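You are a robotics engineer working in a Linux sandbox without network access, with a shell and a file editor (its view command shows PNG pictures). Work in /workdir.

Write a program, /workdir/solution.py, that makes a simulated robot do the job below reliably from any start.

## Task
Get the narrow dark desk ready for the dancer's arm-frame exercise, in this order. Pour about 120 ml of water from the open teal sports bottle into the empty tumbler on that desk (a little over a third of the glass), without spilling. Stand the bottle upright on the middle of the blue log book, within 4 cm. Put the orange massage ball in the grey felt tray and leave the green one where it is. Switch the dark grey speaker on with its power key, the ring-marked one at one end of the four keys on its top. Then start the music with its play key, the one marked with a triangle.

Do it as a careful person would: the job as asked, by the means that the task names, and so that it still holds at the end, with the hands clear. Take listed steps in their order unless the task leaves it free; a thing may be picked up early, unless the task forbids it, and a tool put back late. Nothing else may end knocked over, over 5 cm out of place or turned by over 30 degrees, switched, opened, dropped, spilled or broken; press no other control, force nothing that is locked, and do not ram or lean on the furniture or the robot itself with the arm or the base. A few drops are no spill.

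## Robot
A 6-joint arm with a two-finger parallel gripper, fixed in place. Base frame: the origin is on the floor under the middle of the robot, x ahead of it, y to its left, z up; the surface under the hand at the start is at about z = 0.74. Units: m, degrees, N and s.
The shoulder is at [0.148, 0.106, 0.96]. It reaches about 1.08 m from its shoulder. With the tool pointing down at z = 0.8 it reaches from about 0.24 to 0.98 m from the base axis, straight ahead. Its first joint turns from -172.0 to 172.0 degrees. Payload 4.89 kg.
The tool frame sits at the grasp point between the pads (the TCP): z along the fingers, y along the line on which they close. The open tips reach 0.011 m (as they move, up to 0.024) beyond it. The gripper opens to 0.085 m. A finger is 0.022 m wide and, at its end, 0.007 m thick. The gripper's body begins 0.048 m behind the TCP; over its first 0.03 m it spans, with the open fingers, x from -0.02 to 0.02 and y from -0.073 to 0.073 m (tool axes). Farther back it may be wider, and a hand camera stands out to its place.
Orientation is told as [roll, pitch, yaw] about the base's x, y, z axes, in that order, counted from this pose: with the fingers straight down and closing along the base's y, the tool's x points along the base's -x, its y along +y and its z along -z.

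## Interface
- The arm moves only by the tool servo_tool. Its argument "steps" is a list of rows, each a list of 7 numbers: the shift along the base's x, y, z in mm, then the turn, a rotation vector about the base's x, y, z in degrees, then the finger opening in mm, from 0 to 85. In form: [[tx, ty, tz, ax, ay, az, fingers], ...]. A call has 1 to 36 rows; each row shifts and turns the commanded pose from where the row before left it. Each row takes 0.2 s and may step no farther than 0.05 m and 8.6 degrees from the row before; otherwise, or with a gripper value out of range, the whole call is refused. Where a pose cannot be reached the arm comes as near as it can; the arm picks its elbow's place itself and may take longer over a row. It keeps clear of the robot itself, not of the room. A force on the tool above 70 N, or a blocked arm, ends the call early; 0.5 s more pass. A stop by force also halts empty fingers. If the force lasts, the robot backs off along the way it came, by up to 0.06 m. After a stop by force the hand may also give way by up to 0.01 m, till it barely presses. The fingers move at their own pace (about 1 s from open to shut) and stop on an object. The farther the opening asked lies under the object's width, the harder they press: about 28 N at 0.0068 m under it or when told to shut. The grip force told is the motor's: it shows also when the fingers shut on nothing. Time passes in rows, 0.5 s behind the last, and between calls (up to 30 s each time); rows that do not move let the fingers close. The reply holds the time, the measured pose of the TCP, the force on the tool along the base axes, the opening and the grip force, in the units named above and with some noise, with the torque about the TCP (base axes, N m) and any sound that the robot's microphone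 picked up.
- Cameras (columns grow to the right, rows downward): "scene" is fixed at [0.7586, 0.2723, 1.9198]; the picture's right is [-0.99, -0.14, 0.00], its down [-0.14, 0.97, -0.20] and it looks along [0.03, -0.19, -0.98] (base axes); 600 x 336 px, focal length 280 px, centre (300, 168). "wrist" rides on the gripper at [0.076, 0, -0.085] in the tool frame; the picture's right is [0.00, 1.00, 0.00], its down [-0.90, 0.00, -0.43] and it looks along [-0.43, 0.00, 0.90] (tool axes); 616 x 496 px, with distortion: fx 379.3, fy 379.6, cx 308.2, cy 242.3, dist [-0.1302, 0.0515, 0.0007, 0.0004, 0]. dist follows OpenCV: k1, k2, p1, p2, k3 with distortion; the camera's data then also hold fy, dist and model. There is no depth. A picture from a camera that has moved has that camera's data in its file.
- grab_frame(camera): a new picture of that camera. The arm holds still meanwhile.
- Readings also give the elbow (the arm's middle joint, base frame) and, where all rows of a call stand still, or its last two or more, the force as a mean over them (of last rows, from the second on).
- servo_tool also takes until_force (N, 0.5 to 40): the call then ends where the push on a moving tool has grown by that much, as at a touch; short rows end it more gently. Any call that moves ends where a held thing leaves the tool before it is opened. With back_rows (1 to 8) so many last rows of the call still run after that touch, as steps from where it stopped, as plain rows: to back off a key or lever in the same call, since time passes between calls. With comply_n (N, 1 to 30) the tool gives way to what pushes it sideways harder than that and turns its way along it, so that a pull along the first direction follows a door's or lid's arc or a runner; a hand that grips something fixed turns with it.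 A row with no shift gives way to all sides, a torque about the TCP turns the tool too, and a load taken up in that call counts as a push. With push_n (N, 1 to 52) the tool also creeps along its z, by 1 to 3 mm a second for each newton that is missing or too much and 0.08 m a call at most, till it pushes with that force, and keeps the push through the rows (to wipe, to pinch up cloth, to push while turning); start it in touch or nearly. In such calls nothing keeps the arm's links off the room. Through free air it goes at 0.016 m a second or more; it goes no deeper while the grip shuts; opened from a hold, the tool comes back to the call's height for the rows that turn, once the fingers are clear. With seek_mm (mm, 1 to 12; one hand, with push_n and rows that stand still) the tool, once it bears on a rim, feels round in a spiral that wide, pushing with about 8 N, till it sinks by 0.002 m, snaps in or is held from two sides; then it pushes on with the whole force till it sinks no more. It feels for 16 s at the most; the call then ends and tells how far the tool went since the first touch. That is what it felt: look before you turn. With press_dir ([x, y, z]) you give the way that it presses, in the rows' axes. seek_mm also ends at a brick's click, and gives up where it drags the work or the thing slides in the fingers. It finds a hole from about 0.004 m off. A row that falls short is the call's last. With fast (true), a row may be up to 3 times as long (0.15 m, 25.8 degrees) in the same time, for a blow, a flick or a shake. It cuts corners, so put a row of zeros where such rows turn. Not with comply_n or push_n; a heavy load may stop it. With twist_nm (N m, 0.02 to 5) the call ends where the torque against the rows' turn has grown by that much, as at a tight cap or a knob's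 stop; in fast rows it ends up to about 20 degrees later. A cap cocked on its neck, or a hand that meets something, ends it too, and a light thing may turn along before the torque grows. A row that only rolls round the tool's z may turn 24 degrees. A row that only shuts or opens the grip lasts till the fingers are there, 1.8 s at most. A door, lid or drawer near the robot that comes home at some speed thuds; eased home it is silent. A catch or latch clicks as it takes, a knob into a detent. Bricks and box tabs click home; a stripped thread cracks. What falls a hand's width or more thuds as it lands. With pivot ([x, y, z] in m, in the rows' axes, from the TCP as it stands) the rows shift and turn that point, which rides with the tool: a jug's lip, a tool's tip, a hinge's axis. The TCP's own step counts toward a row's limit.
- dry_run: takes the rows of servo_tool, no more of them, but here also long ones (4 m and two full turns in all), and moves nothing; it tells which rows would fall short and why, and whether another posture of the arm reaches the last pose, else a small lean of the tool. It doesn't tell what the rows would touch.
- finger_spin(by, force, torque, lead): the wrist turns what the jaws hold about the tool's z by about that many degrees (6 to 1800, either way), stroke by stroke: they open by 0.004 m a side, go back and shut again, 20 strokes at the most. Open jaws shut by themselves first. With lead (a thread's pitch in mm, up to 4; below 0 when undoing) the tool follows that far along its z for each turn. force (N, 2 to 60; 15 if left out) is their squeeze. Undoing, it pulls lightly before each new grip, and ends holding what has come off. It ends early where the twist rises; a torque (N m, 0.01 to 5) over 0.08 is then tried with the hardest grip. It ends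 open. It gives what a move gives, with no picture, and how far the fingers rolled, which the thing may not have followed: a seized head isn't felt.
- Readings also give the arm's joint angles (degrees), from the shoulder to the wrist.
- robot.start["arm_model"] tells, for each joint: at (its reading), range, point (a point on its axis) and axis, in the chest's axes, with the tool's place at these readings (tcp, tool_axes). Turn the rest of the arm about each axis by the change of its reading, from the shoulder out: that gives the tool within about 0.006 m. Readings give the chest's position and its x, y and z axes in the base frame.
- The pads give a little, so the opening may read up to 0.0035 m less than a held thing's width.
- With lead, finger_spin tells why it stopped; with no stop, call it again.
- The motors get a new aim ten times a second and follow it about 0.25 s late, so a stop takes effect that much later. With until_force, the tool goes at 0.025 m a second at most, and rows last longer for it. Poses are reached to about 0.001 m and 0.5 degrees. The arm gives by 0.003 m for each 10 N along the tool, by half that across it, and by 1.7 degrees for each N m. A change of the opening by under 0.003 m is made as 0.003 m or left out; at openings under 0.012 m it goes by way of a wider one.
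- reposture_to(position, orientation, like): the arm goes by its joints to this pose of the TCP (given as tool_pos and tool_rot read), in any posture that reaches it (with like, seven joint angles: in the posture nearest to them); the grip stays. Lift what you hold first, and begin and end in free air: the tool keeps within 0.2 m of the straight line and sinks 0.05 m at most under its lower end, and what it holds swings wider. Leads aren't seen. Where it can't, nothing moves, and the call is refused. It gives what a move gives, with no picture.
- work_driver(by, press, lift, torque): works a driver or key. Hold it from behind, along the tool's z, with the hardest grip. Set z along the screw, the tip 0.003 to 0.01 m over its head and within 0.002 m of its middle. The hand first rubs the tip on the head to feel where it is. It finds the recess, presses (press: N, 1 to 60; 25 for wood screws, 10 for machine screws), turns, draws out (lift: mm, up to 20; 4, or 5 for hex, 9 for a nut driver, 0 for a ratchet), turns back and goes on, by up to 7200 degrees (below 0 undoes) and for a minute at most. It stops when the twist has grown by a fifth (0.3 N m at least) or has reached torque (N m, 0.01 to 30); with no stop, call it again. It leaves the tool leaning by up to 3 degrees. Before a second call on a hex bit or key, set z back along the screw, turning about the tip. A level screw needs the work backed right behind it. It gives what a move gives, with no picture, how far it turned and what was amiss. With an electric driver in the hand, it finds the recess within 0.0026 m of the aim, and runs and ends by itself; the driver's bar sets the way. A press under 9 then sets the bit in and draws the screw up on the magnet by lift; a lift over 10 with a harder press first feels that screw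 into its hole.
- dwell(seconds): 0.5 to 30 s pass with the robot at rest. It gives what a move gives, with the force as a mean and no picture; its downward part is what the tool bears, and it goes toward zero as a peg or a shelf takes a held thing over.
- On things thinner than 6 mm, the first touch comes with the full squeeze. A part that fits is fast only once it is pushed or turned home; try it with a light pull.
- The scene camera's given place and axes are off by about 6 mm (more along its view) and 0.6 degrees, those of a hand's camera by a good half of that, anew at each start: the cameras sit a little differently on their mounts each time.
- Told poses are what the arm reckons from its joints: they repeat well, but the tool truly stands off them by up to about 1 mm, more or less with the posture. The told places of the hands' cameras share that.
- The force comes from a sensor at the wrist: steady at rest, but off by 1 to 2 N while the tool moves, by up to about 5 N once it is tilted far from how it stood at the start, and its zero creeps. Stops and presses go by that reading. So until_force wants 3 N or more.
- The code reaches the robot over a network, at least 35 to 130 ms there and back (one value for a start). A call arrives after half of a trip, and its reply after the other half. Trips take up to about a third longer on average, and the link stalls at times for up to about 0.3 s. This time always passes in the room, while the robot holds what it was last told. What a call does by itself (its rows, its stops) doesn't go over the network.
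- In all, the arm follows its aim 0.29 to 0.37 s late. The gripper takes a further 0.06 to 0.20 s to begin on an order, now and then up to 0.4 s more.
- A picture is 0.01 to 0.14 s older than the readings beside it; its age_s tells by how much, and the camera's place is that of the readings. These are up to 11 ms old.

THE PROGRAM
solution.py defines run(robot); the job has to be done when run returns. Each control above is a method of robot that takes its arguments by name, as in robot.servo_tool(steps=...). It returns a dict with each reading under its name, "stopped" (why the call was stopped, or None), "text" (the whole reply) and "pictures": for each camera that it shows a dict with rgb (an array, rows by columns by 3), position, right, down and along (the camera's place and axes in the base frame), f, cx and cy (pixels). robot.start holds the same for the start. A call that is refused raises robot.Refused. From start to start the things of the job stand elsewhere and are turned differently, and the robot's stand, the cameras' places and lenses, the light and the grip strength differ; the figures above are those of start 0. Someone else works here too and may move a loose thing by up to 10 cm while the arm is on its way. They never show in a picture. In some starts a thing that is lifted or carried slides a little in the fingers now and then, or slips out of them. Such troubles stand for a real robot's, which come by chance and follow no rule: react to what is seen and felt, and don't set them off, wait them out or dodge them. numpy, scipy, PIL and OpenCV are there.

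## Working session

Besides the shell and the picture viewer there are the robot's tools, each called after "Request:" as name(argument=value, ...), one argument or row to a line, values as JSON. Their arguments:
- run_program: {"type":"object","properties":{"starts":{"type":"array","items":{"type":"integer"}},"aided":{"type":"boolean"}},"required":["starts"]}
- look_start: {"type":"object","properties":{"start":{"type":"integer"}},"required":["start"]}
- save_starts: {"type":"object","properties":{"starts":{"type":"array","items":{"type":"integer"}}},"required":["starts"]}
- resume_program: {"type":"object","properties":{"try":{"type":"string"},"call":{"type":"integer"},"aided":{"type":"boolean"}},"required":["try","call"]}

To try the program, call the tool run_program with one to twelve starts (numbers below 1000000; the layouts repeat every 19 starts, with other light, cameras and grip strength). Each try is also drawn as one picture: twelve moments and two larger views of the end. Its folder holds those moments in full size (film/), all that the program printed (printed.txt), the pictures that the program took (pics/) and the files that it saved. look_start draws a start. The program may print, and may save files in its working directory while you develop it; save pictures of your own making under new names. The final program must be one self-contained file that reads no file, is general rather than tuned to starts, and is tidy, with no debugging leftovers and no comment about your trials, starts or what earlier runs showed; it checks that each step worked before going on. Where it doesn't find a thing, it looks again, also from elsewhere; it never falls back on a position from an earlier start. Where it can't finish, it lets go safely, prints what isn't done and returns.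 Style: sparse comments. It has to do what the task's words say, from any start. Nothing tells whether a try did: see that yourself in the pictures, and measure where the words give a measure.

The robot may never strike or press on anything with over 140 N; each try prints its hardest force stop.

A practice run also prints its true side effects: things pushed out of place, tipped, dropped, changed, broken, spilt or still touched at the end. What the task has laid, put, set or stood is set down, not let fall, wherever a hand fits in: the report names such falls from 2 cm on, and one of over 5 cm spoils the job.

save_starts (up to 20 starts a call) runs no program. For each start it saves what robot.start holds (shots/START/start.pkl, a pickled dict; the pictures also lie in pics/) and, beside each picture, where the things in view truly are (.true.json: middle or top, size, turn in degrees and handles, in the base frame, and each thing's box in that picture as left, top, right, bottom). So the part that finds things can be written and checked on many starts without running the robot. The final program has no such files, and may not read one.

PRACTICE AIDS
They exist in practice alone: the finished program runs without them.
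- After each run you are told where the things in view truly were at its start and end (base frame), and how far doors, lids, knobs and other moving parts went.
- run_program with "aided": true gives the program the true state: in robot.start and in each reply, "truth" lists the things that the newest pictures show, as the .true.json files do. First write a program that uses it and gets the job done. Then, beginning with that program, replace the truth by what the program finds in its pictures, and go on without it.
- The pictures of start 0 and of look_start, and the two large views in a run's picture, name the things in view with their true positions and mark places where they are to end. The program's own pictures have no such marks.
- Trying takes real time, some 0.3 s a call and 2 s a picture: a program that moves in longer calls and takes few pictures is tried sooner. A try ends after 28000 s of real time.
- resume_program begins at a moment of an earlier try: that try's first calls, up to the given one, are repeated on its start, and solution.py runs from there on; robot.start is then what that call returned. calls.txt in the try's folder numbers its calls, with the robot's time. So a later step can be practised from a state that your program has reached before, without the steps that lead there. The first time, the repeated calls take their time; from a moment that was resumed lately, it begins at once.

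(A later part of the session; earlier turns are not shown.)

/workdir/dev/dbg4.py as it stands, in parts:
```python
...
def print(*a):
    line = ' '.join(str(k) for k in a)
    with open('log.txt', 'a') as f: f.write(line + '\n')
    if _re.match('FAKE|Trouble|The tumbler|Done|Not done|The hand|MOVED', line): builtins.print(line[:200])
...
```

View /workdir/view/a.png

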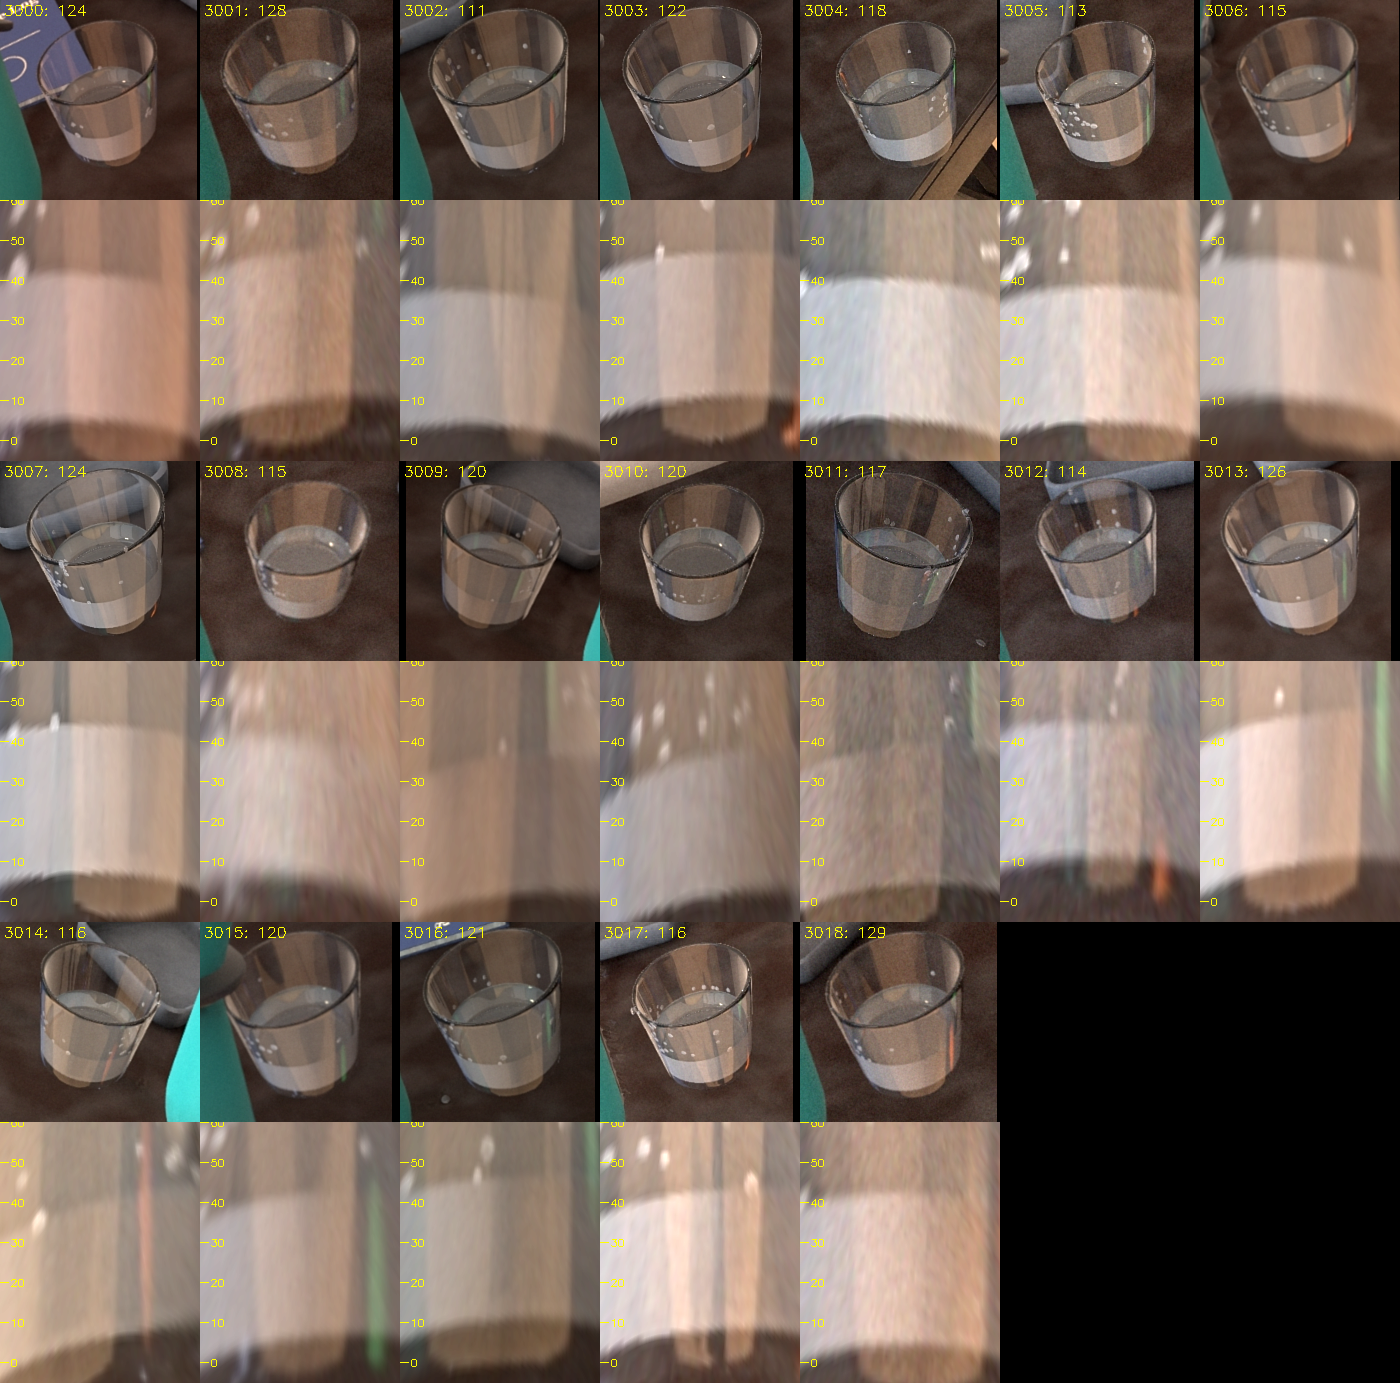

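View /workdir/view/b.png

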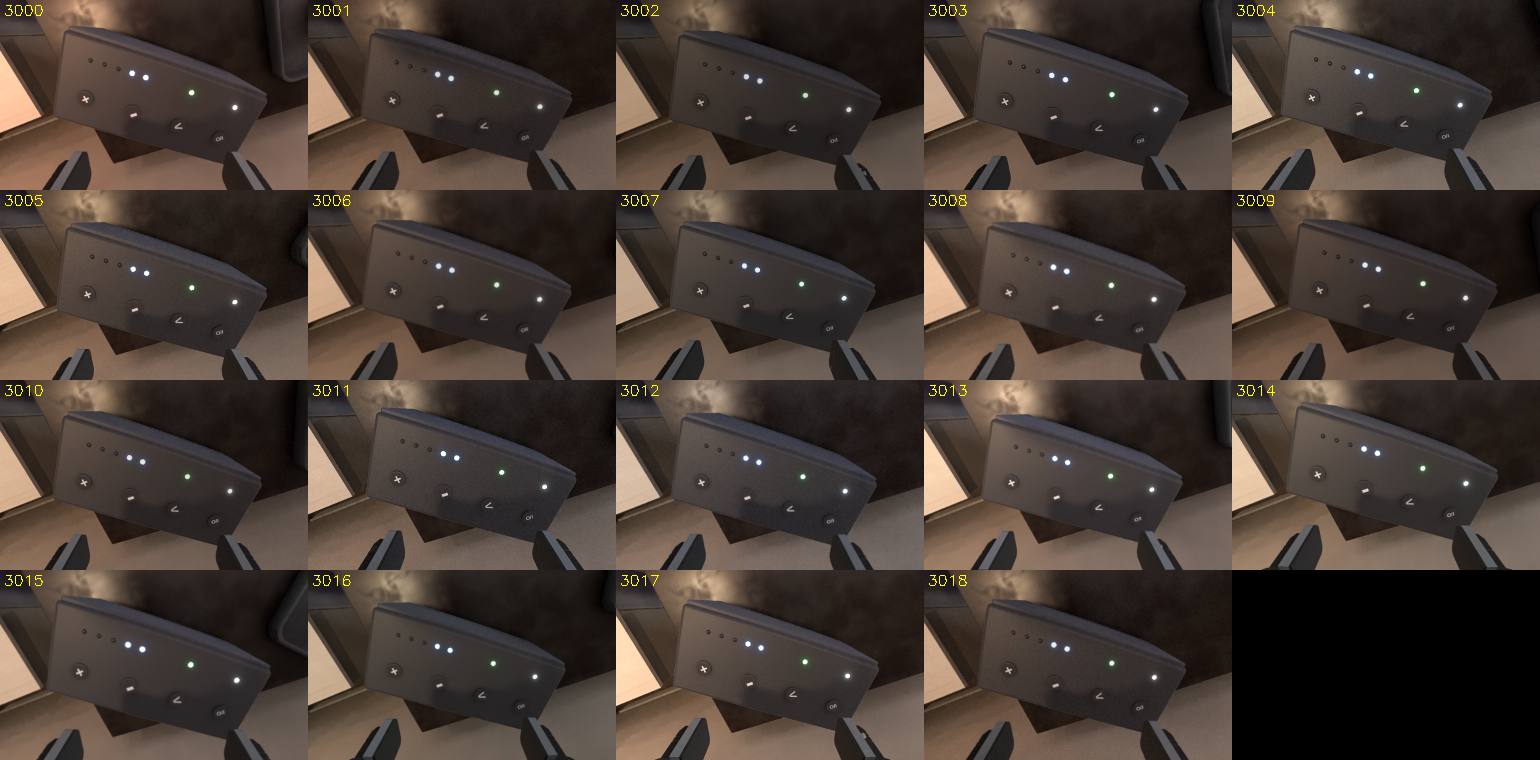

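```bash
cd /workdir && md5sum solution.py dev/final_candidate2.py && python3 -c "import ast;ast.parse(open('solution.py').read());print('parses')" && grep -nE "open\(|pickle|truth|imread|imwrite|np\.load|np\.save" solution.py; wc -l solution.py
```

```text
5a04686f1bdf7e160cf48ca67d7ebf17  solution.py
5a04686f1bdf7e160cf48ca67d7ebf17  dev/final_candidate2.py
parses
1336 solution.py
```

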